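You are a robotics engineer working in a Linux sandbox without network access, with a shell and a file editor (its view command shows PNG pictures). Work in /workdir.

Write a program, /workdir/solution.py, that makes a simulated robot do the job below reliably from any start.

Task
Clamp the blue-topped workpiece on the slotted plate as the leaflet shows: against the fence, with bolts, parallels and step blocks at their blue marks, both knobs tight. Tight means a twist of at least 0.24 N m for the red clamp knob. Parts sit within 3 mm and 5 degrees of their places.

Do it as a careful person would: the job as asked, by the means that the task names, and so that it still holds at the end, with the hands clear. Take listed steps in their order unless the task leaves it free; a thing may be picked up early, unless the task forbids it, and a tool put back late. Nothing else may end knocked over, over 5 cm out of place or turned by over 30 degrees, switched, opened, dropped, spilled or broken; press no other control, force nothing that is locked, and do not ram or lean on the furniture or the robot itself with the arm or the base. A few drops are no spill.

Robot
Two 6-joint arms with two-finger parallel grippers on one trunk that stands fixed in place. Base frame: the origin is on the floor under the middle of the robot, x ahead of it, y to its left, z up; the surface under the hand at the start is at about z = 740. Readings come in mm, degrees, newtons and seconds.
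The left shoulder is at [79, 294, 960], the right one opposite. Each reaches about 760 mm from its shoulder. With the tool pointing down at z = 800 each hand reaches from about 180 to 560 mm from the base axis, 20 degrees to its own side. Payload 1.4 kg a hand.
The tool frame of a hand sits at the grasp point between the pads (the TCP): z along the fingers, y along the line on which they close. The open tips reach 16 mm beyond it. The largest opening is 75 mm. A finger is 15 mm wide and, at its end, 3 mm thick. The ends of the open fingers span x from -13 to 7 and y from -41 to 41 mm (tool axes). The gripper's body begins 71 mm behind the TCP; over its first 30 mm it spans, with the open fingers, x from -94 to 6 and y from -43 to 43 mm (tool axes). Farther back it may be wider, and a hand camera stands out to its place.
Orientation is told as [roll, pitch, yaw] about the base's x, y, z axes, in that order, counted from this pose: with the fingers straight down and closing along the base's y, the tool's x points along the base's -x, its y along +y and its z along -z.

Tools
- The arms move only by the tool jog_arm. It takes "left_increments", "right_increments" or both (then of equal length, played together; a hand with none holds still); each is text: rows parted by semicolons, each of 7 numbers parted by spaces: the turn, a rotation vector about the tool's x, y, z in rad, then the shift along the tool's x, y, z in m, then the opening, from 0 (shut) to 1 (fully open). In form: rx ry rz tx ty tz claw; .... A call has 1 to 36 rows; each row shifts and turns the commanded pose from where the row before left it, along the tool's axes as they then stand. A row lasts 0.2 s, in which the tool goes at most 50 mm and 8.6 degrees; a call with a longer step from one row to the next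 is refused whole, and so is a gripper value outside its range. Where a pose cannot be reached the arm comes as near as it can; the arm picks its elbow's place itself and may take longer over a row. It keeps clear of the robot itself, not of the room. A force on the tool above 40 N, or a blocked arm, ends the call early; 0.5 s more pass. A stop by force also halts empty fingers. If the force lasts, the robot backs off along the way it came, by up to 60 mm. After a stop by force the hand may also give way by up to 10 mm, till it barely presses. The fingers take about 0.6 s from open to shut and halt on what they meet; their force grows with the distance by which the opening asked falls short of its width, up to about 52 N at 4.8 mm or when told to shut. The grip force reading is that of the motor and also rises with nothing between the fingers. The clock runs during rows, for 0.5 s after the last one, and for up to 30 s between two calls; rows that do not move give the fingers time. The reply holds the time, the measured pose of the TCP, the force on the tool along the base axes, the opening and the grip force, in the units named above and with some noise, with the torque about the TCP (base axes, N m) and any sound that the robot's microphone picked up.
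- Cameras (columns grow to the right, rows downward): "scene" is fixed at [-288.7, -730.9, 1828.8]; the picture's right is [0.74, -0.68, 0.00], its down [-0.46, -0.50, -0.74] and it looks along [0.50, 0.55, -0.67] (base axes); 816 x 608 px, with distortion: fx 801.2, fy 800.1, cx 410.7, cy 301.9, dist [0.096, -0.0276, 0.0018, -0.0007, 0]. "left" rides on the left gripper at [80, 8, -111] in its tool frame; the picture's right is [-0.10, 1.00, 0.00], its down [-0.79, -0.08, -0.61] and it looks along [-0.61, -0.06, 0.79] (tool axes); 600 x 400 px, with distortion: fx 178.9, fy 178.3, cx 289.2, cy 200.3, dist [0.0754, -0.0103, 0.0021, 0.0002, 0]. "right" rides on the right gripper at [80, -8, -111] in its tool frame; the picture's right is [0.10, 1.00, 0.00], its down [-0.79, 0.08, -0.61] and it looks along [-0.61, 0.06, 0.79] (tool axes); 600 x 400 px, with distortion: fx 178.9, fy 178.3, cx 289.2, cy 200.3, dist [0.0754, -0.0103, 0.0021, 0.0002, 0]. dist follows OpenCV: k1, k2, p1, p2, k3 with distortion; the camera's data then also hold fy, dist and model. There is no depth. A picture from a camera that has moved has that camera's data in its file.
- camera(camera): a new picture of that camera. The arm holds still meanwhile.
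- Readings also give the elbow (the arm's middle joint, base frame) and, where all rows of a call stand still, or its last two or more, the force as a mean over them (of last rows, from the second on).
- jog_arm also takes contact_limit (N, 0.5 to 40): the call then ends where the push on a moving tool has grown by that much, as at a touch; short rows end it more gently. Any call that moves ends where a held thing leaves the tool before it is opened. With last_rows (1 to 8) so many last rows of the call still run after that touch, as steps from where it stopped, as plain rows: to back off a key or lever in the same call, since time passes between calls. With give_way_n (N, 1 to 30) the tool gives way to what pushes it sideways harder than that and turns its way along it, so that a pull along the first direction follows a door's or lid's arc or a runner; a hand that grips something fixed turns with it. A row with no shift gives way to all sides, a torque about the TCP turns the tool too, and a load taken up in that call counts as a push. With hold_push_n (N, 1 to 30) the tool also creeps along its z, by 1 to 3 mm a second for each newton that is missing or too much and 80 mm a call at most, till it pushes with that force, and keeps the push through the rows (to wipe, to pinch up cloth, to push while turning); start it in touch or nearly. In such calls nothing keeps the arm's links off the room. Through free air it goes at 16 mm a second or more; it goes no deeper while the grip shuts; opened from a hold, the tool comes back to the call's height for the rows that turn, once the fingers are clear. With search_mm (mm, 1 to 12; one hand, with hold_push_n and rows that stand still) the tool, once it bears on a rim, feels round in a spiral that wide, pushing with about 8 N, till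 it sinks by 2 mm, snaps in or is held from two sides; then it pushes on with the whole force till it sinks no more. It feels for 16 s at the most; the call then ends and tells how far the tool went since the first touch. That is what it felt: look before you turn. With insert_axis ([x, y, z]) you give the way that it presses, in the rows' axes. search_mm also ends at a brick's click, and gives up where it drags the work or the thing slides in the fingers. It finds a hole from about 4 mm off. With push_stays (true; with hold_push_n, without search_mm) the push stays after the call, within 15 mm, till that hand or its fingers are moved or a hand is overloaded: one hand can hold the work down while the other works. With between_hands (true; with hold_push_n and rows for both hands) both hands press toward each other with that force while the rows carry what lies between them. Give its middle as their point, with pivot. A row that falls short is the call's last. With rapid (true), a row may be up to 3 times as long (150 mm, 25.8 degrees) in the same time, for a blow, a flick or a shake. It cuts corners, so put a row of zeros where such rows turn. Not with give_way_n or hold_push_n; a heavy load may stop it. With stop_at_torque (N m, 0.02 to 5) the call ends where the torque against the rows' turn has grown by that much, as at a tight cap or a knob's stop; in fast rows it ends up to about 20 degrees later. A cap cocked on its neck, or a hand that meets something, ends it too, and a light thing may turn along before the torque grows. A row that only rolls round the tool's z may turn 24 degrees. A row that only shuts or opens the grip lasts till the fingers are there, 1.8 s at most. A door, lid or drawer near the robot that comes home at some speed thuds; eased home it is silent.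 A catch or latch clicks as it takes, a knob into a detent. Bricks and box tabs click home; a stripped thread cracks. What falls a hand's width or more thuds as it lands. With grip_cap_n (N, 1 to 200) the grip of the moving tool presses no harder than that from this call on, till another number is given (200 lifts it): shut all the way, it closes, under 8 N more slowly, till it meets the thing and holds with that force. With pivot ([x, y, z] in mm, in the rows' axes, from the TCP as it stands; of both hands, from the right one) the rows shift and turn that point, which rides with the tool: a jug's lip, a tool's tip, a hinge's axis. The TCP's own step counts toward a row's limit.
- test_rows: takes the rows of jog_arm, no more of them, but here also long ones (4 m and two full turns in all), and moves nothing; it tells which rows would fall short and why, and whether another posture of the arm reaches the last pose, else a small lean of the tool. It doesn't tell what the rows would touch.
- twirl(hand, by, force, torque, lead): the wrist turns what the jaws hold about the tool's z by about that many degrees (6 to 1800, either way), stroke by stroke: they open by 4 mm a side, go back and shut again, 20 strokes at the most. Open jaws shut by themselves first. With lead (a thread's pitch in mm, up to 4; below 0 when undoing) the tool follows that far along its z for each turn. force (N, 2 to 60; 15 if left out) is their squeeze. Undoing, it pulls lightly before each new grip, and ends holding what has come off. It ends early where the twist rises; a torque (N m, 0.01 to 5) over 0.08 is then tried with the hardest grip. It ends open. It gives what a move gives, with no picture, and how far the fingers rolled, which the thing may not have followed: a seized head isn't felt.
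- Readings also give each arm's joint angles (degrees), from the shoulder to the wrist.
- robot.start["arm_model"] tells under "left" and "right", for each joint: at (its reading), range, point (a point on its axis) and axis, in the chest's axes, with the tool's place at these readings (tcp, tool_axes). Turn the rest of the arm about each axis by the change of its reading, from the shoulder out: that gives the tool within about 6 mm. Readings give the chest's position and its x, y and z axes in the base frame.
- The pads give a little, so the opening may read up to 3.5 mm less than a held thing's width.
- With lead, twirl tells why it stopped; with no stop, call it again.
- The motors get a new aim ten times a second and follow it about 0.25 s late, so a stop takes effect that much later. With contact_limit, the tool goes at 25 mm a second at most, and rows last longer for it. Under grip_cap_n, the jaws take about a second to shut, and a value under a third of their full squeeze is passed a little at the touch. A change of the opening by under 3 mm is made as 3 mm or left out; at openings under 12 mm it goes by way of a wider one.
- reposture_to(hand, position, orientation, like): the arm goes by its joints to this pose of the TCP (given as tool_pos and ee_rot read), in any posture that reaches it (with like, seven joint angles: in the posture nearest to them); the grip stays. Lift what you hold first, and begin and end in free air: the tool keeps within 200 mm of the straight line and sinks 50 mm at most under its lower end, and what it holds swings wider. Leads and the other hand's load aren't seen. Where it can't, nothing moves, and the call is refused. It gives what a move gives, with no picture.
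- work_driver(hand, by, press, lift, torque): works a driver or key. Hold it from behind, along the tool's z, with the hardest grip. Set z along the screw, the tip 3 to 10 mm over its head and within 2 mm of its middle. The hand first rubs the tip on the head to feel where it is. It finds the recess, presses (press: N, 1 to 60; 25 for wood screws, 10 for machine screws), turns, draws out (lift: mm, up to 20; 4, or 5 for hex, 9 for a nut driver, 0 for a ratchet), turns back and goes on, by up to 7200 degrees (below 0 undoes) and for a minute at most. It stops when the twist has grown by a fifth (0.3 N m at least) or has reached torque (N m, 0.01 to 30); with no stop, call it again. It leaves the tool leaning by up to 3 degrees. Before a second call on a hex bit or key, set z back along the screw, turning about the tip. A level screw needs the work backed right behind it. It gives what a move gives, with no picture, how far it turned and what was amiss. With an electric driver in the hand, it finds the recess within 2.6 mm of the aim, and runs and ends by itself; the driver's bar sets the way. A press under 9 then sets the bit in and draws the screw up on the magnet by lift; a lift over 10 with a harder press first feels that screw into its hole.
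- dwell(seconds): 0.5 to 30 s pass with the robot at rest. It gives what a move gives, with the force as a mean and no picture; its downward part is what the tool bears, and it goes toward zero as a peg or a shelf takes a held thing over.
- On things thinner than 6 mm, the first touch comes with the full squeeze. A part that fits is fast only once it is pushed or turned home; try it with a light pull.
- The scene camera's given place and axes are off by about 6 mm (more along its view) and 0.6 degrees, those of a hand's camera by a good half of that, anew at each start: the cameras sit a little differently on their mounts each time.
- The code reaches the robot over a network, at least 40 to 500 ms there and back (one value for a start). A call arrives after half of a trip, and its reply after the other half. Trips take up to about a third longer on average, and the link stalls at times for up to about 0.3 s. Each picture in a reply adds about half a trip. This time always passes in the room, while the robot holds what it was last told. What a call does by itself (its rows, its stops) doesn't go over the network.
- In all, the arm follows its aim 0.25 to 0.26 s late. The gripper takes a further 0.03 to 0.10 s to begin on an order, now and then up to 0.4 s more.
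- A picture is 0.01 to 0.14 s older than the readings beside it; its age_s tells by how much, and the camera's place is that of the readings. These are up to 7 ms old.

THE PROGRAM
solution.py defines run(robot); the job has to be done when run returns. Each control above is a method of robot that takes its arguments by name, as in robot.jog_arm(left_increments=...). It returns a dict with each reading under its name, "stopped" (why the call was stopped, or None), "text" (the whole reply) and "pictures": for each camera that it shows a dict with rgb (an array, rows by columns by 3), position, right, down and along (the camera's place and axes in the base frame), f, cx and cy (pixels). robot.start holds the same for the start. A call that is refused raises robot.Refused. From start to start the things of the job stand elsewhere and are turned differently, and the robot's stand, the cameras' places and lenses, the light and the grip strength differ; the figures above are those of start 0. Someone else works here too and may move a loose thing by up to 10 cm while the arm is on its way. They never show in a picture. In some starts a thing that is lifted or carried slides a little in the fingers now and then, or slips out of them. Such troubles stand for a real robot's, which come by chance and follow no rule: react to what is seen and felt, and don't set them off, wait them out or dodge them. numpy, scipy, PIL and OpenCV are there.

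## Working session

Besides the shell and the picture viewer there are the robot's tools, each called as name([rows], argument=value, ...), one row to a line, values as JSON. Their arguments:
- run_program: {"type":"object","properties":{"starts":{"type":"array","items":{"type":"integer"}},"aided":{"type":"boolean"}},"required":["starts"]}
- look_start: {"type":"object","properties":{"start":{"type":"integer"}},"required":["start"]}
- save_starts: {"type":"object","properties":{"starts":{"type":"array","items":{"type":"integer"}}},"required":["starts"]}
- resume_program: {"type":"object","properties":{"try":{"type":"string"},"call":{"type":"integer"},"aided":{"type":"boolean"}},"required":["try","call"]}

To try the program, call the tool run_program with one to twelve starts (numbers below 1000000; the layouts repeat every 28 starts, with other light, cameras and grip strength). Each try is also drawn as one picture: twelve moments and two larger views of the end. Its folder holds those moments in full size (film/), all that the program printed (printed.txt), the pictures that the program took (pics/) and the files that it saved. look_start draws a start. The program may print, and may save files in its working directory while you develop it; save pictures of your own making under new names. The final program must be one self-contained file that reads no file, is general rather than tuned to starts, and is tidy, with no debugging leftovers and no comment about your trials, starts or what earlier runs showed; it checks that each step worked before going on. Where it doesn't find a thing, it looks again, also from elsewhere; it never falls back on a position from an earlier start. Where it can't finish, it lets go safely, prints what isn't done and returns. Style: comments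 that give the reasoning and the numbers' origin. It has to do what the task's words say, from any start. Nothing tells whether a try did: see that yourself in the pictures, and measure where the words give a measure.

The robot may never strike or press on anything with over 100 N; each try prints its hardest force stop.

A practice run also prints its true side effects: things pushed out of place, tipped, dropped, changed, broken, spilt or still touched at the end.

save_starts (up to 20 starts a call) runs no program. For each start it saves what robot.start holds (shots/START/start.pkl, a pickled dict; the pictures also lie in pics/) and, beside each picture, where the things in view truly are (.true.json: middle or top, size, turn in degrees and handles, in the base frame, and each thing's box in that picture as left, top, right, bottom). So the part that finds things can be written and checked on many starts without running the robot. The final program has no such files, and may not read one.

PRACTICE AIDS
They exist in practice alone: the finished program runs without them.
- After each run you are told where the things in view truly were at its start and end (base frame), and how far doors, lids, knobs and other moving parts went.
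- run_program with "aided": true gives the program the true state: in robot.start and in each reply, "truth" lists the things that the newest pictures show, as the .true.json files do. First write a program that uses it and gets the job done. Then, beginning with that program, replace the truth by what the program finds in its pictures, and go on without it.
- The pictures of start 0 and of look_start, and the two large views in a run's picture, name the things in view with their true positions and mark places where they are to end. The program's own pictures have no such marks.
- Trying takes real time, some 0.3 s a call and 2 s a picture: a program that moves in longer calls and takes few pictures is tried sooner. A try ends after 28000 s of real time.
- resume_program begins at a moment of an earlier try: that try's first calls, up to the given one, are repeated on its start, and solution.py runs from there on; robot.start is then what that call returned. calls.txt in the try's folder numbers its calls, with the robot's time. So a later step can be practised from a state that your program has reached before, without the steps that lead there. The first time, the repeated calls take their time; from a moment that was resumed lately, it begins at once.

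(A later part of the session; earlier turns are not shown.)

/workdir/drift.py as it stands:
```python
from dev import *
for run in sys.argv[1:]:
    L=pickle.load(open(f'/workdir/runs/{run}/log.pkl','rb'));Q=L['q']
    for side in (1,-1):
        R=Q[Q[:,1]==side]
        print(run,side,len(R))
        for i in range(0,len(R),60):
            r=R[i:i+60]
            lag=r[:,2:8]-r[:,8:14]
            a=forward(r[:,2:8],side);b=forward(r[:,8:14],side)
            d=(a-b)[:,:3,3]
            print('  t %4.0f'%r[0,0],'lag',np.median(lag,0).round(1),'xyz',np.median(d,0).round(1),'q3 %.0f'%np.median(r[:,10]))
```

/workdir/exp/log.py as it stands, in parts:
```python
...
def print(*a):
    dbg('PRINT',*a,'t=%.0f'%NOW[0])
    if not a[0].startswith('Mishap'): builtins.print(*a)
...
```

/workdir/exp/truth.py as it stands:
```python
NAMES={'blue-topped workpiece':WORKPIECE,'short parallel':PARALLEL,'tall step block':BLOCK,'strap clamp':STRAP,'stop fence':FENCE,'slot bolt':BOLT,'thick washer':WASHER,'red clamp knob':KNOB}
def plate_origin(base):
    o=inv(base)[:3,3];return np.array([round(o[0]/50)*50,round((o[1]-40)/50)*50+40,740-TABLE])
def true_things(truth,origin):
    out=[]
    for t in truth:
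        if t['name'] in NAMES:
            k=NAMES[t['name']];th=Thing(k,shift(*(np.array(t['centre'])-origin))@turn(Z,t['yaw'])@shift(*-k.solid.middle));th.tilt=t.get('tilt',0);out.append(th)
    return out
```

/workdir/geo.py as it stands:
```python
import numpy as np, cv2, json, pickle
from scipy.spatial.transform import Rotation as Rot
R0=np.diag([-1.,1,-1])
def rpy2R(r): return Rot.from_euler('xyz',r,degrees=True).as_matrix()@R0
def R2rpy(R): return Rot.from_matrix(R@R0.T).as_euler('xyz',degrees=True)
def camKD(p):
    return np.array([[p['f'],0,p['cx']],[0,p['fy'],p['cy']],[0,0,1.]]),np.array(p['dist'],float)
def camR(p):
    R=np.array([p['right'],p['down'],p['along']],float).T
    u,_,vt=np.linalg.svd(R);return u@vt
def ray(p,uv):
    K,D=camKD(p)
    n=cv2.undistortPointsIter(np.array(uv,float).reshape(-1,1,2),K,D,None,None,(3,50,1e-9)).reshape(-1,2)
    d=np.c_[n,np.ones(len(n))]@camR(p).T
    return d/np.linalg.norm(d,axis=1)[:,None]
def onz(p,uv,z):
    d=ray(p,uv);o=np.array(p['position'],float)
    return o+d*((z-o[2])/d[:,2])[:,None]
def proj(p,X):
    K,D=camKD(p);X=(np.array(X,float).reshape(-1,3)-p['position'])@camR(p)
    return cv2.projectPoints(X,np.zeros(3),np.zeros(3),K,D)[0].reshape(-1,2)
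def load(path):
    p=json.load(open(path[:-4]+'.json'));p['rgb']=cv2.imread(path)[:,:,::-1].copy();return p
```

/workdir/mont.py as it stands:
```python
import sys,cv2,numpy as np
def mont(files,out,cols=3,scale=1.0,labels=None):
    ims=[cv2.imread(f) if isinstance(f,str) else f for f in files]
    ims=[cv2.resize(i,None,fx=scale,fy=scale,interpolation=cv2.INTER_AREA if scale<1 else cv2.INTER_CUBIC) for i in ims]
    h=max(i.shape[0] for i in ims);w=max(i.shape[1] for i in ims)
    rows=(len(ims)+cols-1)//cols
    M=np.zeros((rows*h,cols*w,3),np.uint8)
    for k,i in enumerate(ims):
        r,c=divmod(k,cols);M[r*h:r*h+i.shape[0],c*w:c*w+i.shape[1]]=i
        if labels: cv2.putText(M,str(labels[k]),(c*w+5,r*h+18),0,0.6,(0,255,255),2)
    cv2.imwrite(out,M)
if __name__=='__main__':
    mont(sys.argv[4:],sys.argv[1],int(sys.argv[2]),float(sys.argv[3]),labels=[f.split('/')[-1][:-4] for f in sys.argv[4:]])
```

```bash
cd /workdir; cat sl.sh mis.sh fin.py; for r in 032_start3 032_start25; do echo $r; grep -E "^PRINT|^DONE" runs/$r/dbg.txt | cut -c1-150; done; python fin.py 032_start3 032_start25
```

```text
#!/bin/bash
# short log: sl.sh run
grep -E "^(STEP|DONE|PRINT| pick|  approach|  push|  review|  !!|Traceback|[A-Za-z<>_.]*(Error|Mishap))|SLID" /workdir/runs/$1/dbg.txt | grep -v ^STEP | cut -c1-${2:-150}
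#!/bin/bash
# mis.sh run pattern [lines] : log lines before each matching mishap
grep -vE "^     (load|grip)|!! send|^    snap" /workdir/runs/$1/dbg.txt | grep -B${3:-8} "PRINT.*$2" | cut -c1-${4:-140}
# fin.py run... : true offsets (mm) of each built-in part from its place over time (from the logged truth)
from dev import *
exec(open('exp/truth.py').read())
PL=[('bolt',0,43),('bolt',0,-43),('fence',32,0),('parallel',-12.5,-20),('parallel',-12.5,20),('workpiece',0,0),('step block',0,-77.5),('step block',0,77.5),('strap',0,-55),('strap',0,55)]
for run in sys.argv[1:]:
    L=pickle.load(open(f'runs/{run}/log.pkl','rb'));out=[]
    for name,x,y in PL:
        H=[]
        for s in L['snaps']:
            if not s.get('truth') or s['load']==name: continue
            for t in true_things(s['truth'],plate_origin(s['base'])):
                d=(t.middle-[x,y,0])[:2]
                if t.kind.name==name and norm(d)<9:
                    h='%d,%d'%tuple(np.round(d+1e-3)) if name not in('parallel','step block') else '%.1f,%.1f'%tuple(d)
                    if not H or H[-1][1]!=h: H.append((s['n'],h))
        out.append(name[:5]+' '+' > '.join(h for n,h in H[-3:]))
    print(run,' | '.join(out))
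032_start3
DONE bolt 1 (0.5 43.6 -13.5 yaw -90.0 tilt 0.0) call 121 t=204 cpu 38
PRINT Mishap: a bolt does not sit in the fingers as it should. t=248
DONE bolt -1 (0.6 -42.3 -13.5 yaw 90.0 tilt 0.0) call 214 t=351 cpu 45
DONE fence 0 (31.9 0.2 -10.2 yaw -89.0 tilt 0.1) call 282 t=441 cpu 49
DONE parallel -1 (-12.7 -19.5 0.0 yaw 89.9 tilt 0.1) call 332 t=521 cpu 53
DONE parallel 1 (-12.2 19.3 0.0 yaw 89.6 tilt 0.0) call 368 t=579 cpu 56
DONE workpiece 0 (0.1 1.0 16.0 yaw 89.5 tilt 0.1) call 444 t=692 cpu 61
DONE step block -1 (0.7 -77.6 -0.0 yaw -91.9 tilt 0.0) call 508 t=783 cpu 65
DONE step block 1 (-0.1 102.0 22.3 yaw 125.1 tilt 90.1) call 589 t=898 cpu 72
DONE strap -1 (0.1 -55.7 35.8 yaw -90.2 tilt 0.0) call 666 t=1018 cpu 78
DONE strap 1 (0.5 54.9 36.0 yaw 90.0 tilt 0.0) call 755 t=1152 cpu 87
DONE washer -1 (0.1 -42.1 46.0 yaw -90.0 tilt 0.0) call 795 t=1214 cpu 90
DONE washer 1 (0.7 43.7 46.0 yaw -30.0 tilt 0.0) call 839 t=1289 cpu 93
PRINT Mishap: neither arm has a way to take a knob as it is needed. t=1420
PRINT Mishap: neither arm has a way to take a knob as it is needed. t=1458
PRINT Mishap: neither arm has a way to take a knob as it is needed. t=1495
PRINT Mishap: a knob does not sit in the fingers as it should. t=1566
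PRINT Mishap: the right arm was stopped (out of reach). t=1581
DONE knob -1 (0.6 -43.3 49.6 yaw -15.8 tilt 0.0) call 1242 t=1997 cpu 119
DONE knob 1 (0.0 41.6 49.8 yaw -19.0 tilt 0.0) call 1502 t=2436 cpu 127
PRINT The workpiece is clamped. t=2480
032_start25
DONE bolt 1 (0.1 42.2 -13.6 yaw -90.0 tilt 0.1) call 152 t=235 cpu 36
DONE bolt -1 (-0.6 -43.4 -13.5 yaw -90.1 tilt 0.0) call 255 t=372 cpu 40
DONE fence 0 (31.8 0.0 -10.1 yaw -90.1 tilt 0.0) call 361 t=542 cpu 53
DONE parallel -1 (-12.2 -19.9 -0.0 yaw 90.2 tilt 0.0) call 409 t=613 cpu 56
DONE parallel 1 (-11.8 19.5 -0.0 yaw 90.0 tilt 0.0) call 464 t=690 cpu 59
DONE workpiece 0 (-0.3 0.2 16.0 yaw 90.1 tilt 0.1) call 538 t=798 cpu 63
DONE step block -1 (0.6 -78.0 -0.1 yaw -90.1 tilt 0.1) call 599 t=871 cpu 68
DONE step block 1 (0.3 78.1 -0.0 yaw 89.0 tilt 0.0) call 668 t=980 cpu 75
DONE strap -1 (0.7 -53.8 35.9 yaw -90.2 tilt 0.1) call 774 t=1138 cpu 85
DONE strap 1 (0.7 55.0 36.0 yaw 90.6 tilt 0.0) call 886 t=1299 cpu 94
DONE washer -1 (0.0 -44.0 46.0 yaw 90.1 tilt 0.0) call 936 t=1366 cpu 98
DONE washer 1 (-0.9 41.7 46.0 yaw -0.0 tilt 0.0) call 991 t=1437 cpu 101
DONE knob -1 (0.2 -43.1 49.8 yaw 124.9 tilt 0.0) call 1352 t=1960 cpu 108
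DONE knob 1 (0.1 42.8 49.4 yaw 152.3 tilt 0.0) call 1903 t=2675 cpu 117
PRINT The workpiece is clamped. t=2702
032_start3 bolt 0,-1 > 0,-2 > 0,-1 | bolt 0,1 > 0,0 > 0,-1 | fence 0,0 | paral -0.5,1.0 > -0.5,0.0 | paral 0.5,-1.0 | workp -2,1 > 0,1 > 0,0 | step  0.0,-0.5 | step  0.0,1.5 | strap 0,-1 | strap 1,0 > 0,0 > 0,-1
032_start25 bolt 0,0 > 0,1 > 0,0 | bolt 0,-2 > 0,-1 > 0,0 | fence 0,0 | paral 0.5,0.0 | paral 0.5,0.0 > 0.5,-1.0 | workp -2,0 > 0,0 > -1,0 | step  1.0,-0.5 | step  0.0,0.5 > 0.0,1.5 | strap 1,1 > 0,1 > 0,2 | strap -1,1 > 0,1 > -1,1
```

```bash
cd /workdir && cat > tmp/sy.py <<'EOF'
import pickle,numpy as np,sys
np.set_printoptions(precision=2,suppress=True,linewidth=200)
for r in ['032_start3','032_start25']:
    L=pickle.load(open(f'runs/{r}/log.pkl','rb'));S=L['sync']
    d=S[:,14:20]-S[:,8:14]
    print(r,len(S),'rms',d.std(0),'max',abs(d).max(0))
    big=np.argsort(-abs(d).max(1))[:6]
    for i in big: print(S[i,:2],d[i],S[i,8:14].round())
EOF
python - < tmp/sy.py; python drift.py 032_start25 | tail -20
```

```text
032_start3 208 rms [0.07 0.11 0.13 0.09 0.04 0.08] max [0.38 0.55 1.2  0.52 0.32 0.58]
[790.   1.] [-0.03 -0.06  1.2  -0.52 -0.06 -0.01] [ 4. 61. 52. 25. 84. -7.]
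[1848.6   -1. ] [-0.21  0.02  0.26 -0.12 -0.32 -0.58] [  45.   29.  101.   43.   95. -108.]
[2383.   -1.] [-0.02 -0.28  0.55 -0.26  0.01 -0.  ] [  50.   44.   73.   58.   88. -104.]
[164.2  -1. ] [ 0.19  0.55  0.02 -0.07  0.    0.08] [ 26.  32. 101.  37.  94.  29.]
[685.1  -1. ] [ 0.05  0.52  0.07 -0.04  0.02  0.01] [ 45.  40.  84.  42.  71. -56.]
[1508.4   -1. ] [ 0.01 -0.05  0.01 -0.47  0.01 -0.01] [ 35.  37.  90.  33. 100.  37.]
032_start25 221 rms [0.06 0.16 0.22 0.13 0.04 0.06] max [0.36 0.89 1.14 0.96 0.28 0.35]
[802.1  -1. ] [-0.04 -0.08  1.14 -0.96 -0.2   0.09] [ 19.  63.  55.  15.  68. -18.]
[113.2  -1. ] [-0.06  0.53 -1.01  0.47  0.03 -0.09] [  9.  64.  39.  76. 106. -96.]
[1960.3   -1. ] [ 0.04 -0.04  0.98 -0.6  -0.02  0.01] [ 25.  50.  60.  56.  72. -48.]
[1304.2   -1. ] [ 0.05  0.89 -0.01 -0.    0.01  0.09] [22. 53. 60. 47. 95. 21.]
[2227.4   -1. ] [ 0.01 -0.44  0.78 -0.49 -0.02  0.  ] [32. 59. 47. 59. 89.  9.]
[272.1  -1. ] [ 0.04  0.78 -0.07  0.11  0.08 -0.  ] [ 18.  28. 122. -14. 101.  13.]
032_start25 -1 1121
  t    2 lag [ 0.2  0.6 -0.5  0.2  0.1  0. ] xyz [-0.3  1.4 -3.5] q3 87
  t  251 lag [-0.  -0.7 -0.1 -0.2  0.   0.1] xyz [2.  0.5 5.8] q3 121
  t  355 lag [-0.   0.5 -0.1 -0.3 -0.1 -0.1] xyz [ 0.7  0.8 -2. ] q3 100
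  t  572 lag [ 0.   0.4 -0.4 -0.3  0.   0. ] xyz [ 1.6  1.7 -1.1] q3 92
  t  841 lag [-0.1 -0.4 -0.2 -0.2  0.2  0. ] xyz [3.  0.9 7.3] q3 61
  t 1141 lag [ 0.1 -0.3 -0.2 -0.1 -0.2  0. ] xyz [1.1 1.4 1. ] q3 51
  t 1351 lag [-0.   0.5 -0.1 -0.2  0.1 -0. ] xyz [-0.1  0.3 -3.5] q3 63
  t 1485 lag [-0.1 -0.2 -0.1  0.1 -0.   0.1] xyz [0.1 0.3 2.1] q3 54
  t 1587 lag [-0.  -0.4  0.2  0.3  0.2  0.1] xyz [-0.9 -0.9  2.3] q3 54
  t 1691 lag [-0.  -0.3 -0.   0.2  0.   0.3] xyz [-0.6 -0.4  2.5] q3 55
  t 1795 lag [-0.1 -0.4  0.1  0.3  0.   0.2] xyz [-1.3 -1.3  2.8] q3 57
  t 1901 lag [ 0.  -0.2  0.2 -0.1 -0.1 -0. ] xyz [-0.9  0.4  1.6] q3 60
  t 2034 lag [ 0.  -0.2  0.  -0.1  0.2  0. ] xyz [ 0.5 -0.   0.4] q3 45
  t 2130 lag [-0.  -0.4 -0.2  0.   0.2 -0.1] xyz [ 0.9 -0.1  0.7] q3 46
  t 2229 lag [-0.  -0.4  0.  -0.1  0.2 -0. ] xyz [1.2 0.1 4.5] q3 46
  t 2324 lag [ 0.  -0.2 -0.  -0.1  0.2  0. ] xyz [0.6 0.5 0.6] q3 45
  t 2423 lag [ 0.  -0.3  0.  -0.1  0.2  0.1] xyz [0.7 0.3 3. ] q3 45
  t 2519 lag [ 0.  -0.3 -0.2  0.   0.1  0.1] xyz [0.1 0.2 0.5] q3 45
  t 2615 lag [-0.1 -0.2 -0.   0.1  0.1 -0. ] xyz [ 0.3 -0.1  0.2] q3 46
```

```bash
cd /workdir && awk '/STEP knob -1/{f=1} f' runs/032_start3/dbg.txt | grep -vE "^     (load|grip|settle|sight)|^    snap|   wind" | head -70 | cut -c1-210; cat src/80_planner.py
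```

```text
STEP knob -1
  review bolt (0.5 -42.5 -13.7 yaw 90.0 tilt 0.2) err [ 0.4 -0.5  0.3] yaw 1
   sightings knob [233, 234] 0.62+0.46 [-108. -182.  -19.] | 0.30+0.09 [-120. -193.  -16.]
  inspect knob (-108.0 -182.4 -9.9 yaw 20.2 tilt 180.0) err [-0.   0.6  0.1] yaw -0 T180 cpu 96
 pick knob left cost 11.4 w 30 tilt 52 q [ 59.  50. 100. -19.  65. -21.] hold [ -8.  -0.   3. -10.  52. -21.] to (-125.0 80.0 -15.0 yaw -180.0 tilt 90.0)
   track knob (-109.1 -183.8 -9.8 yaw 20.1 tilt 180.0) moved [-1.4  1.  -0.1 -0.  -0.   0. ] err [-1.1 -0.8  0.2] yaw -0 T180
   track knob (-109.3 -184.9 -9.7 yaw 20.0 tilt 180.0) moved [-0.6  1.  -0.1 -0.   0.   0. ] err [-1.3 -1.9  0.3] yaw -0 T180
   see_load  (-109.3 -186.7 44.6 yaw 109.9 tilt 179.8) err [-1.3 -2.7  0.6] yaw 0 T180
   see_load  (-126.5 77.7 23.3 yaw 178.6 tilt 90.7) err [ 0.5  0.7 -2.8] yaw -0 T91
   see_load  (-121.8 75.0 -8.9 yaw 176.9 tilt 91.3) err [ 0.2 -0.  -2.1] yaw -0 T92
  approach ->-1.9 (-124.6 80.8 -16.9 yaw -179.6 tilt 89.7) F [-0.8, 1.4, 2.7]
  feel_load (-125.2 80.6 -15.0 yaw -179.5 tilt 89.8) err [-0.2  0.6  0. ] yaw -0 T90
  touch_down off 0.6 (-125.2 80.6 -15.0 yaw -179.5 tilt 89.8) aim (-125.0 80.0 -15.0 yaw -180.0 tilt 90.0)
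   track knob (-124.9 80.4 -15.0 yaw 179.3 tilt 90.0) moved [-0.1  0.2 -0.  -0.7 -0.3  0. ] err [ 5.2  0.4 -1. ] yaw 0 T90
   sightings knob [242, 243] 0.78+0.27 [-130.   90.  -15.]
  inspect knob (-130.2 80.4 -15.0 yaw 177.1 tilt 90.0) err [ 0.3  0.3 -1. ] yaw 0 T90 cpu 101
 pick knob left cost 4.9 w 30 tilt 23 q [ 42.  21. 136.   9.  73. -48.] hold [-14.  -0.  15. 137.  27.  92.] to (-101.2 216.5 -23.2 yaw -152.3 tilt 49.0)
   track knob (-130.7 79.9 -15.0 yaw 176.9 tilt 90.0) moved [ 0.2 -0.5 -0.5 -0.2 -0.1 -0. ] err [-0.2 -0.1 -1. ] yaw 0 T90
   track knob (-131.5 79.3 -15.0 yaw 176.1 tilt 90.0) moved [ 0.2 -0.6 -0.6 -0.7 -0.3 -0. ] err [-0.8 -0.7 -1. ] yaw 0 T90
   see_load  (-133.1 79.2 38.8 yaw -4.1 tilt 90.0) err [-0.4 -0.8 -1.2] yaw -0 T91
   see_load  (-100.8 216.6 -2.3 yaw -152.2 tilt 49.0) err [ 0.4  0.1 -0.7] yaw -0 T50
   see_load  (-98.8 216.6 -17.8 yaw -151.8 tilt 49.3) err [ 0.4  0.  -1.3] yaw -0 T50
   see_load  (-96.4 216.6 -18.5 yaw -151.5 tilt 49.6) err [ 0.7  0.  -1.1] yaw -0 T51
  approach ->-1.4 (-100.0 217.0 -24.6 yaw -152.1 tilt 49.2) F [-1.1, 0.1, 4.4]
  feel_load (-100.3 216.4 -23.2 yaw -152.1 tilt 49.1) err [-0.1 -0.1  0.3] yaw -0 T50
  touch_down off 1.0 (-100.3 216.4 -23.2 yaw -152.1 tilt 49.1) aim (-101.2 216.5 -23.2 yaw -152.3 tilt 49.0)
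   track knob (-101.4 215.6 -23.2 yaw -152.3 tilt 49.0) moved [ 1.2 -0.3  1.1 -0.  -0.   0. ] err [-0.1 -0.9  0.3] yaw -0 T53
   sightings knob [252, 253] 0.80+0.45 [-104.  210.  -16.]
  inspect knob (-100.2 216.7 -21.6 yaw -0.7 tilt 54.8) err [ 0.6 -0.3  1.2] yaw 0 T53 cpu 104
PRINT Mishap: neither arm has a way to take a knob as it is needed. t=1420
  review bolt (0.3 -42.5 -13.7 yaw 90.0 tilt 0.2) err [ 0.2 -0.5  0.3] yaw 1
   sightings knob [256, 257] 0.82+0.56 [-104.  210.  -16.]
  inspect knob (-100.3 216.9 -21.6 yaw -0.3 tilt 54.8) err [ 0.6 -0.1  1.2] yaw 0 T53 cpu 107
PRINT Mishap: neither arm has a way to take a knob as it is needed. t=1458
  review bolt (0.3 -42.5 -13.8 yaw 90.0 tilt 0.2) err [ 0.2 -0.5  0.2] yaw 1
   sightings knob [260, 261] 0.82+0.55 [-104.  210.  -16.]
  inspect knob (-100.2 216.9 -21.6 yaw -0.5 tilt 54.8) err [ 0.6 -0.1  1.2] yaw 0 T53 cpu 109
PRINT Mishap: neither arm has a way to take a knob as it is needed. t=1495
  review bolt (0.2 -42.6 -13.8 yaw 90.0 tilt 0.2) err [ 0.  -0.6  0.2] yaw 1
   sightings knob [264, 265] 0.82+0.53 [-104.  210.  -16.]
  inspect knob (-100.2 217.0 -21.6 yaw 0.8 tilt 55.0) err [ 0.6 -0.1  1.2] yaw 0 T53 cpu 111
 pick knob right cost 2.9 w 30 tilt 41 q [ 63.  47.  97. -10.  86.  26.] hold [ -6.  -0.  23. 172.  34.  23.] to (-0.1 -42.5 64.2 yaw 90.0 tilt 0.0)
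   track knob (-100.7 216.9 -21.6 yaw 0.2 tilt 55.0) moved [-0.5  0.2  0.3 -0.3 -0.3 -0. ] err [ 0.  -0.2  1.2] yaw 0 T53
   track knob (-100.2 217.1 -21.5 yaw -0.5 tilt 55.0) moved [ 0.3  0.  -0.4 -0.4 -0.4 -0. ] err [0.4 0.1 1.2] yaw 0 T53
PRINT Mishap: a knob does not sit in the fingers as it should. t=1566
  !! MISHAP the right arm was stopped (out of reach) [ 63.99  33.89 113.8   36.1  101.88 -59.7 ]
PRINT Mishap: the right arm was stopped (out of reach). t=1581
  review bolt (0.9 -42.6 -13.8 yaw 89.9 tilt 0.2) err [ 0.7 -0.6  0.2] yaw 1
   sightings knob [273, 274] 0.76+0.44 [-119.  -59.  -20.]
  inspect knob (-119.0 -59.1 -29.9 yaw 26.4 tilt 0.1) err [0.  1.  0.1] yaw 0 cpu 115
 pick knob right cost 1.4 w 30 tilt 7 q [ 47.  28. 122.  18.  88.   2.] hold [   0.   -0.   22. -175.  -35.   11.] to (0.6 -42.5 64.2 yaw 180.0 tilt 0.0)
   track knob (-118.4 -59.4 -29.9 yaw 26.0 tilt 0.1) moved [ 0.3 -0.6  0.  -0.   0.  -0. ] err [0.6 0.6 0.1] yaw 0
   track knob (-118.4 -58.9 -29.9 yaw 26.1 tilt 0.1) moved [ 0.2  0.4  0.  -0.   0.   0. ] err [0.6 1.1 0.1] yaw 0
   see_load  (-118.7 -58.4 23.7 yaw -153.5 tilt 1.0) err [ 1.3  0.7 -0.3] yaw 0 T1
   see_load  (-0.8 -41.0 83.4 yaw -179.6 tilt 0.3) err [ 1.2  0.1 -0.6] yaw 0
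   see_load  (2.0 -42.3 69.2 yaw 179.8 tilt 0.5) err [1.  0.7 0.2] yaw 0 T1
   see_load  (1.4 -42.2 68.3 yaw 179.7 tilt 0.5) err [1.3 0.7 0.3] yaw 0 T1
  approach ->-1.9 (0.4 -43.4 62.3 yaw 179.3 tilt 0.3) F [-3.3, -2.1, 0.2]
  push short [-0.1 -0.1 -0. ] (0.7 -42.4 56.2 yaw 179.6 tilt 0.2)
  push short [-0.1 -0.  -3.7] (0.7 -42.5 55.9 yaw -180.0 tilt 0.2)
   track knob (0.8 -42.1 56.4 yaw 179.7 tilt 0.0) moved [-0.3  0.   0.2  0.  -0.  -0. ] err [ 0.8 -0.1  0.4] yaw 0
 pick knob right cost 3.2 w 30 tilt 7 q [  45.   29.  101.   43.   95. -109.] hold [ -0.   0.  20. -34. 169.  -2.] to (0.0 -43.0 51.5 yaw 134.7 tilt 0.0)
   track knob (0.6 -42.0 56.5 yaw 179.3 tilt 0.0) moved [ 0.2 -0.1  0.   0.   0.  -0. ] err [ 0.6 -0.   0.5] yaw 0
   track knob (0.5 -42.1 56.5 yaw 179.0 tilt 0.0) moved [ 0.1  0.1  0.   0.   0.  -0. ] err [ 0.5 -0.1  0.5] yaw -0
  review knob (0.6 -43.3 49.6 yaw -15.8 tilt 0.0) err [ 0.6 -0.3 -0.4] yaw -0
DONE knob -1 (0.6 -43.3 49.6 yaw -15.8 tilt 0.0) call 1242 t=1997 cpu 119
STEP knob 1
  review bolt (0.5 43.3 -13.8 yaw -90.2 tilt 0.1) err [0.4 0.3 0.2] yaw -3
   sightings knob [300, 301] 0.70+0.49 [-177. -336.  -19.]
  inspect knob (-177.3 -336.3 -29.9 yaw 33.2 tilt 0.0) err [-0.3 -0.3  0.1] yaw 0 cpu 121


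# ---------------------------------------------------------------- planning grasps

def on_finger(points, margin):
    """Which points (tool frame) lie within the finger's outline, seen along the closing axis."""
    x, z = points[..., X], points[..., Z]
    back = np.interp(z, [-72, -12, 8, FINGER_TIP], [-88, -29.5, -11, FINGER_END])
    return (z < FINGER_TIP + margin) & (x < FINGER_FRONT + margin) & (x > back - margin)


@functools.cache
class Grasps:
    """The ways to hold a kind of part: tool poses in the part's frame, widths and costs."""

    CELL = 1.5
    PAD = (points := grid(np.arange(-30, 7, CELL), [0], np.arange(15.25, -8, -CELL)))[on_finger(points, 0)]

    def __init__(self, kind):
        found = [self.sample(kind, pinch, angle)
                 for pinch in kind.pinches for angle in np.arange(0, 360, 7.5)]
        self.tools, self.widths, self.costs = (np.concatenate(column) for column in zip(*found))

    def sample(self, kind, pinch, angle):
        """The grasps of a pair of faces whose fingers point one way."""
        corners = np.vstack([box(x0, x1, 0, 0, z0, z1) for x0, x1, z0, z1 in pinch.faces])
        local = apply(turn(Y, -angle), corners)
        low, size = local.min(0), np.ptp(local, axis=0)
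        depths = np.unique(np.minimum([6, 9, 13, 18, 26, 36, 48, size[Z] - 1.2], size[Z] + 3))
        side = np.clip(size[X] / 2 - 5, 0, 21)
        aside = low[X] + size[X] / 2 + np.linspace(-side, side, 2 * round(side / 7) + 1)
        tools = np.array([turn(Y, angle) @ shift(x, 0, low[Z] + depth - FINGER_TIP) @ flip
                          for x in aside for depth in depths for flip in turns(2)])
        pad = apply(tools, self.PAD)
        x, z = pad[..., X, None], pad[..., Z, None]
        x0, x1, z0, z1 = pinch.faces.T
        touch = ((x > x0) & (x < x1) & (z > z0) & (z < z1)).any(-1)
        area = touch.sum(1) * self.CELL ** 2 + 1e-6
        centre = (touch[..., None] * pad).sum(1) * self.CELL ** 2 / area[:, None]
        skin = apply(inv(pinch.frame), kind.skin)
        lever = norm((centre - skin.mean(0))[:, ::2], axis=1)
        # The part must stay out of the palm, and its wider places away from the fingers.
        held = apply(inv(tools), skin)
        wider = abs(skin[:, Y]) > pinch.width / 2 + 0.3
        fits = (held[..., Z].min(1) > -52) & ~on_finger(held[:, wider], 1.5).any(1) & (area > 20)
        costs = 50 / np.minimum(area, 160) + lever / 18 + pinch.width ** 2 / 9000
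        return pinch.frame @ tools[fits], np.full(fits.sum(), pinch.width), costs[fits]


class Stop:
    """Somewhere a part is taken from or brought to, with what each grasp costs there.

    `poses` are equally good poses of the part. From each it must also be able to make the
    `moves` (motions in the world frame). Tilting the fingers by `tilt` degrees costs one unit.
    With `closing`, they have to close along that world axis.
    """

    SPARE = 3.5  # mm between a pad and the part as the fingers come and go

    def __init__(self, rig, kind, poses, relief, moves=(), tilt=40, toll=0, closing=None):
        self.rig, self.kind, self.poses, self.relief = rig, kind, poses, relief
        self.grasps = Grasps(kind)
        self.moves = [np.eye(4), *moves]
        tools = poses[:, None] @ self.grasps.tools
        # With a level closing axis the fingers can come and go straight down and up.
        sound = (tools[..., Z, Z] < -0.36) & (abs(tools[..., Z, Y]) < 0.3)
        if closing is not None:
            sound &= abs(tools[..., closing, Y]) > 0.9
        sound[sound] = (tools[sound][:, Z] @ HAND_OUTLINE.T).min(1) > TABLE
        tools = tools[sound]
        lean = np.degrees(np.arccos(-tools[:, Z, Z].clip(-1, 1)))
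        self.costs = np.full((2,) + sound.shape, np.inf)
        for costs, arm in zip(self.costs, rig.arms):
            q = arm.joints(np.array([*self.moves, shift(z=35)])[:, None] @ tools)
            costs[sound] = (comfort(q).max(0) + 1.5 * stretch(q[0]) + arm.distrust(q[0])
                            + (lean / tilt) ** 2 + toll)
        self.checked = ~np.isfinite(self.costs).any(0)

    def check(self, grasps):
        """Add the cost of tight room to these grasps; that is too slow to do for all."""
        i, j = np.nonzero(~self.checked[:, grasps])
        j = grasps[j]
        self.checked[i, j] = True
        tools = self.poses[i] @ self.grasps.tools[j]
        opening = np.minimum(self.grasps.widths[j] + 2 * self.SPARE, MAX_OPENING)
        room = np.min([self.relief.hand_room(move @ tools, opening, 0.7) for move in self.moves], 0)
        tips = FINGER_SKIN[::12] + opening[:, None, None] * [0, 0.5, 0]
        litter = self.rig.bench.in_litter(apply(tools, np.hstack([tips, tips * [1, -1, 1]])))
        self.costs[:, i, j] += np.where(room < 0, np.inf, 2.5 / (room.clip(0) + 1) + litter / 4)

    def pose_for(self, arm, grasp):
        return self.poses[self.costs[arm, :, grasp].argmin()]


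class Move:
    """The first move on the cheapest way from `origin` to `target`, by way of other stops if
    that pays. Room is checked only along the way that looks best, until that way stands."""

    def __init__(self, origin, target, others=()):
        stops, grasps, self.kind = [target, *others, origin], origin.grasps, origin.kind
        unchecked = True
        while unchecked:
            unchecked = False
            visit = np.array([stop.costs.min(1).ravel() for stop in stops])
            # The cost from each stop to the target; four moves bring any part upright and there.
            onward = np.r_[0, np.full(len(others) + 1, np.inf)]
            for _ in range(4):
                arrive = (visit + onward[:, None])[:-1]
                leave = visit + np.tile(grasps.costs, 2) + arrive.min(0)
                onward[1:] = leave[1:].min(1)
            self.cost, here = onward[-1], len(stops) - 1
            if np.isinf(self.cost):
                return
            while here:
                best = np.argsort(leave[here])[:120]
                there, (arm, grasp) = arrive[:, best[0]].argmin(), divmod(best[0], len(grasps.costs))
                if stops[here] is origin:
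                    self.arm, self.target = origin.rig.arms[arm], stops[there]
                    self.width, self.hold = grasps.widths[grasp], inv(grasps.tools[grasp])
                    self.start, self.end = origin.pose_for(arm, grasp), self.target.pose_for(arm, grasp)
                for stop in (stops[here], stops[there]):
                    if not stop.checked[:, grasp].all():
                        unchecked = True
                        stop.check(np.unique(best[np.isfinite(leave[here, best])] % len(grasps.costs)))
                here = there

    def feasible(self):
        if np.isinf(self.cost):
            raise Mishap(f"neither arm has a way to take a {self.kind.name} as it is needed")
        return self


def table_spots(rig, kind, point, but=()):
    """Free spots of the table: three where both arms reach best, and one near a point."""
    spots, room = rig.bench.free_spots(kind, but)
    far = np.max([norm((spots - arm.shoulder)[:, :2], axis=1) for arm in rig.arms], 0)
    cramped = ramp(spots[:, X] - rig.arms[0].shoulder[X], 230, 170)  # the wrist would meet the trunk
    chosen = []
    for distance in (far, far, far, norm(spots - point, axis=1)):
        cost = distance / 60 - np.minimum(room, 70) / 15 + 2.5 * cramped
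        cost += sum(10 * (norm(spots - spot, axis=1) < 70) for spot in chosen)
        chosen.append(spots[cost.argmin()])
    return chosen


def table_stops(rig, thing, relief):
    kind, stops = thing.kind, []
    spots = table_spots(rig, kind, thing.middle, [thing])
    # An upright part is left so; any other may have to be turned over step by step.
    upright = (thing.pose @ kind.symmetry)[:, Z, Z].max() > 0.9
    for rest in kind.rests[:1 if upright else None]:
        alike = ((rest @ kind.symmetry @ inv(rest))[:, Z, Z] > 0.99).sum()
        stops += [Stop(rig, kind, shift(*spot) @ turn(Z, heading) @ rest @ kind.symmetry, relief,
                       toll=kind.middle(rest)[Z] / 40)
                  for spot in spots for heading in np.arange(0, 360 / alike, 30)]
    return stops


def plan(rig, thing, target):
    """The next move of a thing towards the target: straight there, or to a spot on the table."""
    kind, relief = thing.kind, target.relief
    origin = Stop(rig, kind, thing.pose @ kind.symmetry, relief)
    move = Move(origin, target)
    if move.cost < 6:
        return move
    others = table_stops(rig, thing, relief)
    move = Move(origin, target, others)
    # At the very edge of reach it is taken askew, and swings into line as the fingers close.
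    for skew in (12, 24, 36):
        if np.isfinite(move.cost):
            break
        turned = about(thing.middle, turn(Z, [skew, -skew])) @ thing.pose
        origin = Stop(rig, kind, (turned[:, None] @ kind.symmetry).reshape(-1, 4, 4), relief)
        move = Move(origin, target, others)
    return move.feasible()
```

```bash
cd /workdir && cat src/35_parts.py
```

```text
# ---------------------------------------------------------------- colours
# Pictures are compared with the table's brown: `red` and `blue` are the logarithms of these
# channels over the green one, `light` is that of green, and all three are zero on the table.
# Each paint tells from 0 to 1 how well a colour fits; the ramps lie between the measured
# colours of table and parts.

def log_colour(rgb):
    r, g, b = np.moveaxis(np.log(rgb + 4), -1, 0)
    return np.stack([r - g, b - g, g], -1)


def ramp(value, low, high):
    return ((value - low) / (high - low)).clip(0, 1)


def grey(red, blue, light):
    return ramp(blue - red, 0.12, 0.3) * ramp(blue, 0.7, 0.45) * ramp(red, -0.5, -0.38)


def black(red, blue, light):
    shade = ramp(light, -0.7, -1.0) * ramp(red, 0.3, 0.15) * ramp(red, -0.5, -0.38)
    return np.maximum(grey(red, blue, light) * ramp(light, 0.3, -0.1), shade)


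def steel(red, blue, light):
    return grey(red, blue, light) * ramp(light, -0.25, 0.05)


def bright_steel(red, blue, light):
    return steel(red, blue, light) * ramp(blue - red, 0.24, 0.36)


def blue_or_steel(red, blue, light):
    return np.maximum(ramp(blue, 0.35, 0.6), 0.7 * steel(red, blue, light))


def knob_red(red, blue, light):
    return ramp(red, 0.2, 0.45)


def fence_green(red, blue, light):
    return ramp(red, -0.3, -0.42) * ramp(blue, 0.4, 0.25)


def not_table(red, blue, light):
    return ramp(np.hypot(red, blue) + ramp(abs(light), 0.8, 1.2), 0.14, 0.24)


# ---------------------------------------------------------------- the parts
# A part's frame has its origin in the middle of its foot and z up, as it is built in.
# All sizes were measured in close pictures.

def turns(count):
    return turn(Z, np.arange(count) * 360 / count)


class Pinch:
    """Two opposite faces: `frame` lies midway with y across them, `faces` are (x0, x1, z0, z1)."""

    def __init__(self, frame, width, *faces):
        self.frame, self.width, self.faces = frame, width, np.array(faces, float)


class Kind:
    """What all parts of one sort share.

    `symmetry` lists the poses that leave it the same and `rests` its other stable attitudes.
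    `painted` are the pieces that show in its `paint`; bare steel mirrors the table in its
    sides, so where none are given only the face that lies uppermost counts. `shiny` are bright
    pieces that tell its ends apart.
    """

    def __init__(self, name, solid, paint, painted, symmetry, rests, pinches, shiny=()):
        self.name, self.solid, self.paint, self.painted = name, solid, paint, painted
        self.symmetry, self.pinches, self.shiny = symmetry, pinches, shiny
        self.round = len(symmetry) >= 8  # its turn about its own axis does not matter
        self.skin = solid.skin(4)
        self.rests = [self.set_down(rest) for rest in [np.eye(4)] + rests]

    def set_down(self, attitude):
        """The attitude with its lowest point at z = 0 and its middle over the origin."""
        x, y, _ = apply(attitude, self.solid.middle[None])[0]
        return shift(-x, -y, -self.solid.lowest(attitude)) @ attitude

    def levelled(self, pose):
        """The pose turned about its middle into the nearest stable attitude, and by what angle."""
        ups = (np.array(self.rests)[:, None] @ self.symmetry)[..., Z, :3].reshape(-1, 3)
        up = ups[(ups @ pose[Z, :3]).argmax()]
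        angle = np.degrees(np.arccos(min(up @ pose[Z, :3], 1)))
        tilt = twist(np.r_[0, 0, 0, angle * unit(np.cross(up, pose[Z, :3]))])
        return pose @ about(self.solid.middle, tilt), angle

    def patch(self, pose):
        if self.painted:
            return self.painted
        height = apply(pose, self.solid.corners)[:, 2]
        return [self.solid.corners[height > np.median(height)]]

    def middle(self, pose):
        return (pose @ np.r_[self.solid.middle, 1])[..., :3]

    def gap(self, pose, other):
        """The least twist, about the part's middle, from `pose` to `other` or its equals."""
        centre = shift(*self.solid.middle)
        gaps = untwist(inv(pose @ centre) @ other @ self.symmetry @ centre)
        return gaps[norm(gaps, axis=1).argmin()] * [1, 1, 1, 1, 1, not self.round]

    def matches(self, pose, others):
        """How many of the other poses are much the same as `pose`."""
        return sum(norm(self.gap(pose, other)) < 8 for other in others)


class Thing:
    def __init__(self, kind, pose=None):
        self.kind, self.pose = kind, pose  # no pose: it is not found, or it is in a hand
        self.goal = None  # where it is to be built in, once that is settled
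        self.last_known = None  # its pose when the fingers were last at it
        self.not_at = []  # the poses at which it has been missed

    @property
    def middle(self):
        return self.kind.middle(self.pose)

    def near_goal(self):
        return (self.pose is not None and self.goal is not None
                and norm((self.middle - self.kind.middle(self.goal))[:2]) < 15)

    def error(self):
        """How far it is off its goal, in mm or in twice as many degrees."""
        gap = self.kind.gap(self.pose, self.goal)
        return max(norm(gap[:3]), norm(gap[3:]) / 2)

    def nearly_placed(self):
        """Whether it stands on the right support, the right way round, and just needs shifting."""
        return self.near_goal() and self.error() < 8 and abs(self.middle - self.kind.middle(self.goal))[Z] < 2.5

    def overlaps(self, other):
        """Whether another part, as it was sighted, would reach well into this one."""
        depth = self.kind.solid.distance(apply(inv(self.pose) @ other.pose, other.kind.skin))
        return (depth < -2).mean() > 0.04 or norm(self.middle - other.middle) < 9


ACROSS_X, ACROSS_Y, ACROSS_Z = turn(Z, 90), np.eye(4), turn(X, 90)
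WHITE = np.array([0.33, 0.33, 0.33])


def workpiece():
    marks = Marks().add(circle(1, 20, sides=4) @ [[29.2, 24.2, 0], [-29.2, 24.2, 0], [0, 0, 1]],
                        (-0.5, -0.5, 1), closed=True)
    for line in ([(-27, 0, 20), (27, 0, 20)], [(0, -22, 20), (0, 22, 20)]):
        marks.add(line, (0.5, 0.5, 0), stroke=True)
    return Kind("workpiece", Solid(box(-30, 30, -25, 25, 0, 20), marks=marks), blue_or_steel, None,
                turns(2), [turn(X, 90), turn(Y, 90), turn(X, 180)],
                [Pinch(ACROSS_Y, 50, (-30, 30, 0, 20)), Pinch(ACROSS_X, 60, (-25, 25, 0, 20)),
                 Pinch(shift(z=10) @ ACROSS_Z, 20, (-30, 30, -25, 25))])


def parallel():
    over = shift(z=16) @ turn(X, 180)
    return Kind("parallel", Solid(box(-5, 5, -35, 35, 0, 16)), steel, None,
                np.vstack([turns(2), turns(2) @ over]), [turn(Y, 90), turn(X, 90)],
                [Pinch(ACROSS_X, 10, (-35, 35, 0, 16)), Pinch(ACROSS_Y, 70, (-5, 5, 0, 16)),
                 Pinch(shift(z=8) @ ACROSS_Z, 16, (-5, 5, -35, 35))])


def step_block():
    steps = [(9 * i - 22.5, 22.5, 9 * i, 9 * i + 9) for i in range(5)]
    slabs = [box(x0, x1, -12.5, 12.5, z0, z1) for x0, x1, z0, z1 in steps]
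    lengthwise = [Pinch(shift((x0 + x1) / 2) @ ACROSS_X, x1 - x0, (-12.5, 12.5, z0, z1))
                  for x0, x1, z0, z1 in steps[2:]]
    # Lying on its back, the block has the same shape as standing.
    on_back = shift(z=22.5) @ twist(np.r_[0, 0, 0, unit(np.array([1, 0, -1])) * 180]) @ shift(z=-22.5)
    return Kind("step block", Solid(*slabs), black, slabs, np.array([np.eye(4), on_back]),
                [turn(X, 90), turn(Y, -135)], [Pinch(ACROSS_Y, 25, *steps), *lengthwise])


def strap():
    nose = np.vstack([box(-35, -21, -12, 12, 0, 5), box(-27, -21, -12, 12, 10, 10)])
    pieces = [nose, box(5, 35, -12, 12, 0, 10), box(-21, 5, 4.75, 12, 0, 10),
              box(-21, 5, -12, -4.75, 0, 10)]
    return Kind("strap", Solid(*pieces), black, pieces, turns(1),
                [turn(X, 180), turn(X, 90), turn(X, -90), turn(Y, 90)],
                [Pinch(ACROSS_Y, 24, (-30, 35, 0, 10)), Pinch(ACROSS_X, 70, (-12, 12, 0, 5)),
                 Pinch(shift(z=5) @ ACROSS_Z, 10, (5, 35, -12, 12))])


def fence():
    body = box(-28, 28, -7, 7, 10, 38)
    pins = [np.vstack([circle(2.6, 0, x, sides=12), rod(3.9, 1.5, 10, x, sides=12)])
            for x in (-PIN_Y, PIN_Y)]
    return Kind("fence", Solid(body, *pins), fence_green, [body], turns(2),
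                [turn(X, 90), turn(Y, 90), turn(X, 180)],
                [Pinch(ACROSS_Y, 14, (-28, 28, 10, 38)), Pinch(ACROSS_X, 56, (-7, 7, 10, 38))], pins)


def bolt():
    head = box(-11, 11, -8.5, 8.5, 0, 5.5)
    shank = np.vstack([rod(4, 5.5, 77, sides=12), circle(3, 78, sides=12)])
    thread = Marks(1.5).add(circle(4.1, 48, sides=12), WHITE, closed=True)
    return Kind("bolt", Solid(head, shank, marks=thread), black, [head, rod(4, 5.5, 48)], turns(2),
                [turn(X, 93.6), turn(Y, 95.6)],
                [Pinch(frame, 8, (-3, 3, 15, 72)) for frame in turns(8)[:4]], [rod(4, 48, 78)])


def washer():
    hole = Marks(1.5).add(circle(4.5, 4), closed=True).add(circle(4.5, 0), closed=True)
    over = shift(z=4) @ turn(X, 180)
    return Kind("washer", Solid(rod(11, 0, 4, sides=24), marks=hole), bright_steel, None,
                np.vstack([turns(24), turns(24) @ over]), [], [Pinch(ACROSS_Y, 22, (-4, 4, 0, 4))])


def knob():
    half = np.array([(16, 0.6), (15.1, 2.2), (12.9, 5.35)])
    outline = np.vstack([half * signs for signs in grid([1, -1], [1, -1])])
    pair = np.vstack([np.c_[outline * scale, np.full(len(outline), z)]
                      for scale, z in ((1, 8), (1, 18.5), (0.91, 20))])
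    lobes = list(apply(turns(8)[:4], pair))
    marks = Marks(1.5).add(circle(7, 20), (0, 0.5, 0.5), closed=True)
    marks.add(circle(4, 20), -WHITE, closed=True).add(circle(4, 0), WHITE, closed=True)
    flat = turn(Z, 22.5)
    return Kind("knob", Solid(*lobes, rod(9, 0, 8), marks=marks), knob_red, lobes, turns(8),
                [turn(X, 180), turn(X, 90) @ flat, turn(X, 49) @ flat],
                [Pinch(flat, 29.8, (-6, 6, 8, 18.5))])


def bearing_cap():
    """Another job's part, which is easily taken for the fence."""
    body, holes = box(-28, 28, -8.5, 8.5, 0, 12), Marks(1.5)
    for x in (-20, 20):
        holes.add(circle(3, 12, x, sides=12), -WHITE, closed=True)
    return Kind("bearing cap", Solid(body, marks=holes), fence_green, [body], turns(2), [], [])


WORKPIECE, PARALLEL, BLOCK, STRAP = workpiece(), parallel(), step_block(), strap()
FENCE, BOLT, WASHER, KNOB, CAP = fence(), bolt(), washer(), knob(), bearing_cap()


# ---------------------------------------------------------------- fixtures

def kit_board():
    """The wooden board with sockets for the bolts, sleeves, and pegs for the washers."""
    pieces = [box(-150, 150, -62, 62, 0, 8)]
    for side in (1, -1):
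        for wall in (box(-13.3, -9.3, -16, 16, 8, 20), box(-9.3, 9.3, -16, -12, 8, 20)):
            pieces += list(apply(shift(110, 34 * side) @ turns(2), wall))
        pieces += [rod(8.5, 8, 20, 35, 18 * side, 8), rod(7, 8, 17, -40, 34 * side, 8)]
    return Solid(*pieces)


def slotted_plate():
    half = [box(-70, 70, RIM_Y, 142, SLOT_FLOOR, 0), box(RIM_X, 70, -RIM_Y, RIM_Y, SLOT_FLOOR, 0),
            box(SLOT_HALF, RIM_X, -LAND_END, LAND_END, SLOT_FLOOR, 0),
            box(-17, 17, 142, 172, TABLE, -10)]  # the last is the tab that holds it to the table
    return Solid(box(-70, 70, -142, 142, TABLE, SLOT_FLOOR),
                 *[piece for original in half for piece in apply(turns(2), original)])


BOARD = kit_board()
BOARD_PLACES = {BOLT: [shift(110, y, 8) @ turn(Z, 90) for y in (34, -34)],
                WASHER: [shift(-40, y, 17) for y in (34, -34)]}
# The leaflet leans back by 30 degrees on a wedge; it is given 6 mm to spare.
LEAFLET = Solid(np.vstack([box(-6, 175, -224, 224, 0, 0), box(150, 175, -224, 224, 275, 275)]))
# Until the bench is surveyed, the hands keep out of the room in which the leaflet may stand,
# and above the bolts, which are the tallest parts.
LEAFLET_ZONE = Solid(LEAFLET.corners * [1, 1.3, 1] + [175, -20, TABLE])
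TALL_ZONE = Solid(box(TABLE_FRONT, 330, TABLE_RIGHT, TABLE_LEFT, TABLE, TABLE + 86))
BEAM = Solid(box(-150, 150, -410, 410, 700, 900))  # it carries the arms; base frame
PLATE = slotted_plate()
```

```bash
cd /workdir && cat sv.py | head -30; cat > tmp/k.py <<'EOF'
from dev import *
L=pickle.load(open('runs/032_start3/log.pkl','rb'))
for s in L['snaps']:
    if s['n'] in (251,252,254,258,266,268):
        for n,p in s['things']:
            if n=='knob' and p is not None and p[1,3]>0:
                print(s['n'],p[:3,3].round(1),'up in part',p[2,:3].round(2),'az %.1f'%(np.degrees(np.arctan2(p[2,1],p[2,0]))%45))
        print([t for t in s['truth'] if 'knob' in t['name']])
EOF
python - < tmp/k.py; python sv.py 032_start3 30 knob 251 252 253 257
```

```text
# usage: sv.py run half what n...   what: kind name (zoom on the nearest known thing/load), overlays all known things
from dev import *
run,half,what=sys.argv[1],float(sys.argv[2]),sys.argv[3]
L,get=runviews(run);ims=[]
for n in map(int,sys.argv[4:]):
    v=get(n);s=v.info;items=[(KIND[k].solid,p) for k,p in s['things'] if p is not None]
    if s['load']: items.append((KIND[s['load']].solid,s['tool']@s['hold']))
    c=[KIND[k].middle(p) for k,p in s['things'] if p is not None and k.startswith(what)]
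    if what=='load': p=KIND[s['load']].middle(s['tool']@s['hold'])
    elif what=='tcp': p=s['tool'][:3,3]
    elif ',' in what: p=np.array(eval(what),float)
    else: p=min(c,key=lambda m:norm(m-s['tool'][:3,3]))
    if half==0: ims.append(full(v));continue
    ims+=[label(zoom(v,p,half,380)[0],n),over(v,p,half,items,380,items)]
tile(ims,4 if half else 3)
251 [-100.   216.6  -23.2] up in part [-0.7  -0.29  0.66] az 22.5
[{'name': 'red clamp knob', 'centre': [295.0, 200.0, 753.0], 'size': [31.0, 31.0, 20.0], 'yaw': -180.0, 'tilt': 53, 'foot_top_z': [730.0, 777.0]}, {'name': 'red clamp knob', 'centre': [223.0, -346.0, 750.0], 'size': [31.0, 31.0, 20.0], 'yaw': -57.0, 'tilt': 0, 'foot_top_z': [740.0, 760.0]}]
252 [-101.4  215.6  -23.2] up in part [-0.7  -0.29  0.66] az 22.5
[{'name': 'red clamp knob', 'centre': [295.0, 200.0, 753.0], 'size': [31.0, 31.0, 20.0], 'yaw': -180.0, 'tilt': 53, 'foot_top_z': [730.0, 777.0]}, {'name': 'red clamp knob', 'centre': [223.0, -346.0, 750.0], 'size': [31.0, 31.0, 20.0], 'yaw': -57.0, 'tilt': 0, 'foot_top_z': [740.0, 760.0]}]
254 [-100.2  216.7  -21.6] up in part [0.58 0.57 0.58] az 44.7
[{'name': 'red clamp knob', 'centre': [295.0, 200.0, 753.0], 'size': [31.0, 31.0, 20.0], 'yaw': -180.0, 'tilt': 53, 'foot_top_z': [730.0, 777.0]}, {'name': 'red clamp knob', 'centre': [223.0, -346.0, 750.0], 'size': [31.0, 31.0, 20.0], 'yaw': -57.0, 'tilt': 0, 'foot_top_z': [740.0, 760.0]}]
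258 [-100.3  216.9  -21.6] up in part [0.58 0.57 0.58] az 44.7
[{'name': 'red clamp knob', 'centre': [295.0, 200.0, 753.0], 'size': [31.0, 31.0, 20.0], 'yaw': -180.0, 'tilt': 53, 'foot_top_z': [730.0, 777.0]}, {'name': 'red clamp knob', 'centre': [223.0, -346.0, 750.0], 'size': [31.0, 31.0, 20.0], 'yaw': -57.0, 'tilt': 0, 'foot_top_z': [740.0, 760.0]}]
266 [-100.2  217.   -21.6] up in part [0.6  0.56 0.57] az 43.2
[{'name': 'red clamp knob', 'centre': [295.0, 200.0, 753.0], 'size': [31.0, 31.0, 20.0], 'yaw': -180.0, 'tilt': 53, 'foot_top_z': [730.0, 777.0]}, {'name': 'red clamp knob', 'centre': [223.0, -346.0, 750.0], 'size': [31.0, 31.0, 20.0], 'yaw': -57.0, 'tilt': 0, 'foot_top_z': [740.0, 760.0]}]
[{'name': 'red clamp knob', 'centre': [289.0, 201.0, 822.0], 'size': [31.0, 31.0, 20.0], 'yaw': -169.0, 'tilt': 52, 'foot_top_z': [799.0, 845.0]}, {'name': 'red clamp knob', 'centre': [223.0, -346.0, 750.0], 'size': [31.0, 31.0, 20.0], 'yaw': -57.0, 'tilt': 0, 'foot_top_z': [740.0, 760.0]}]
```

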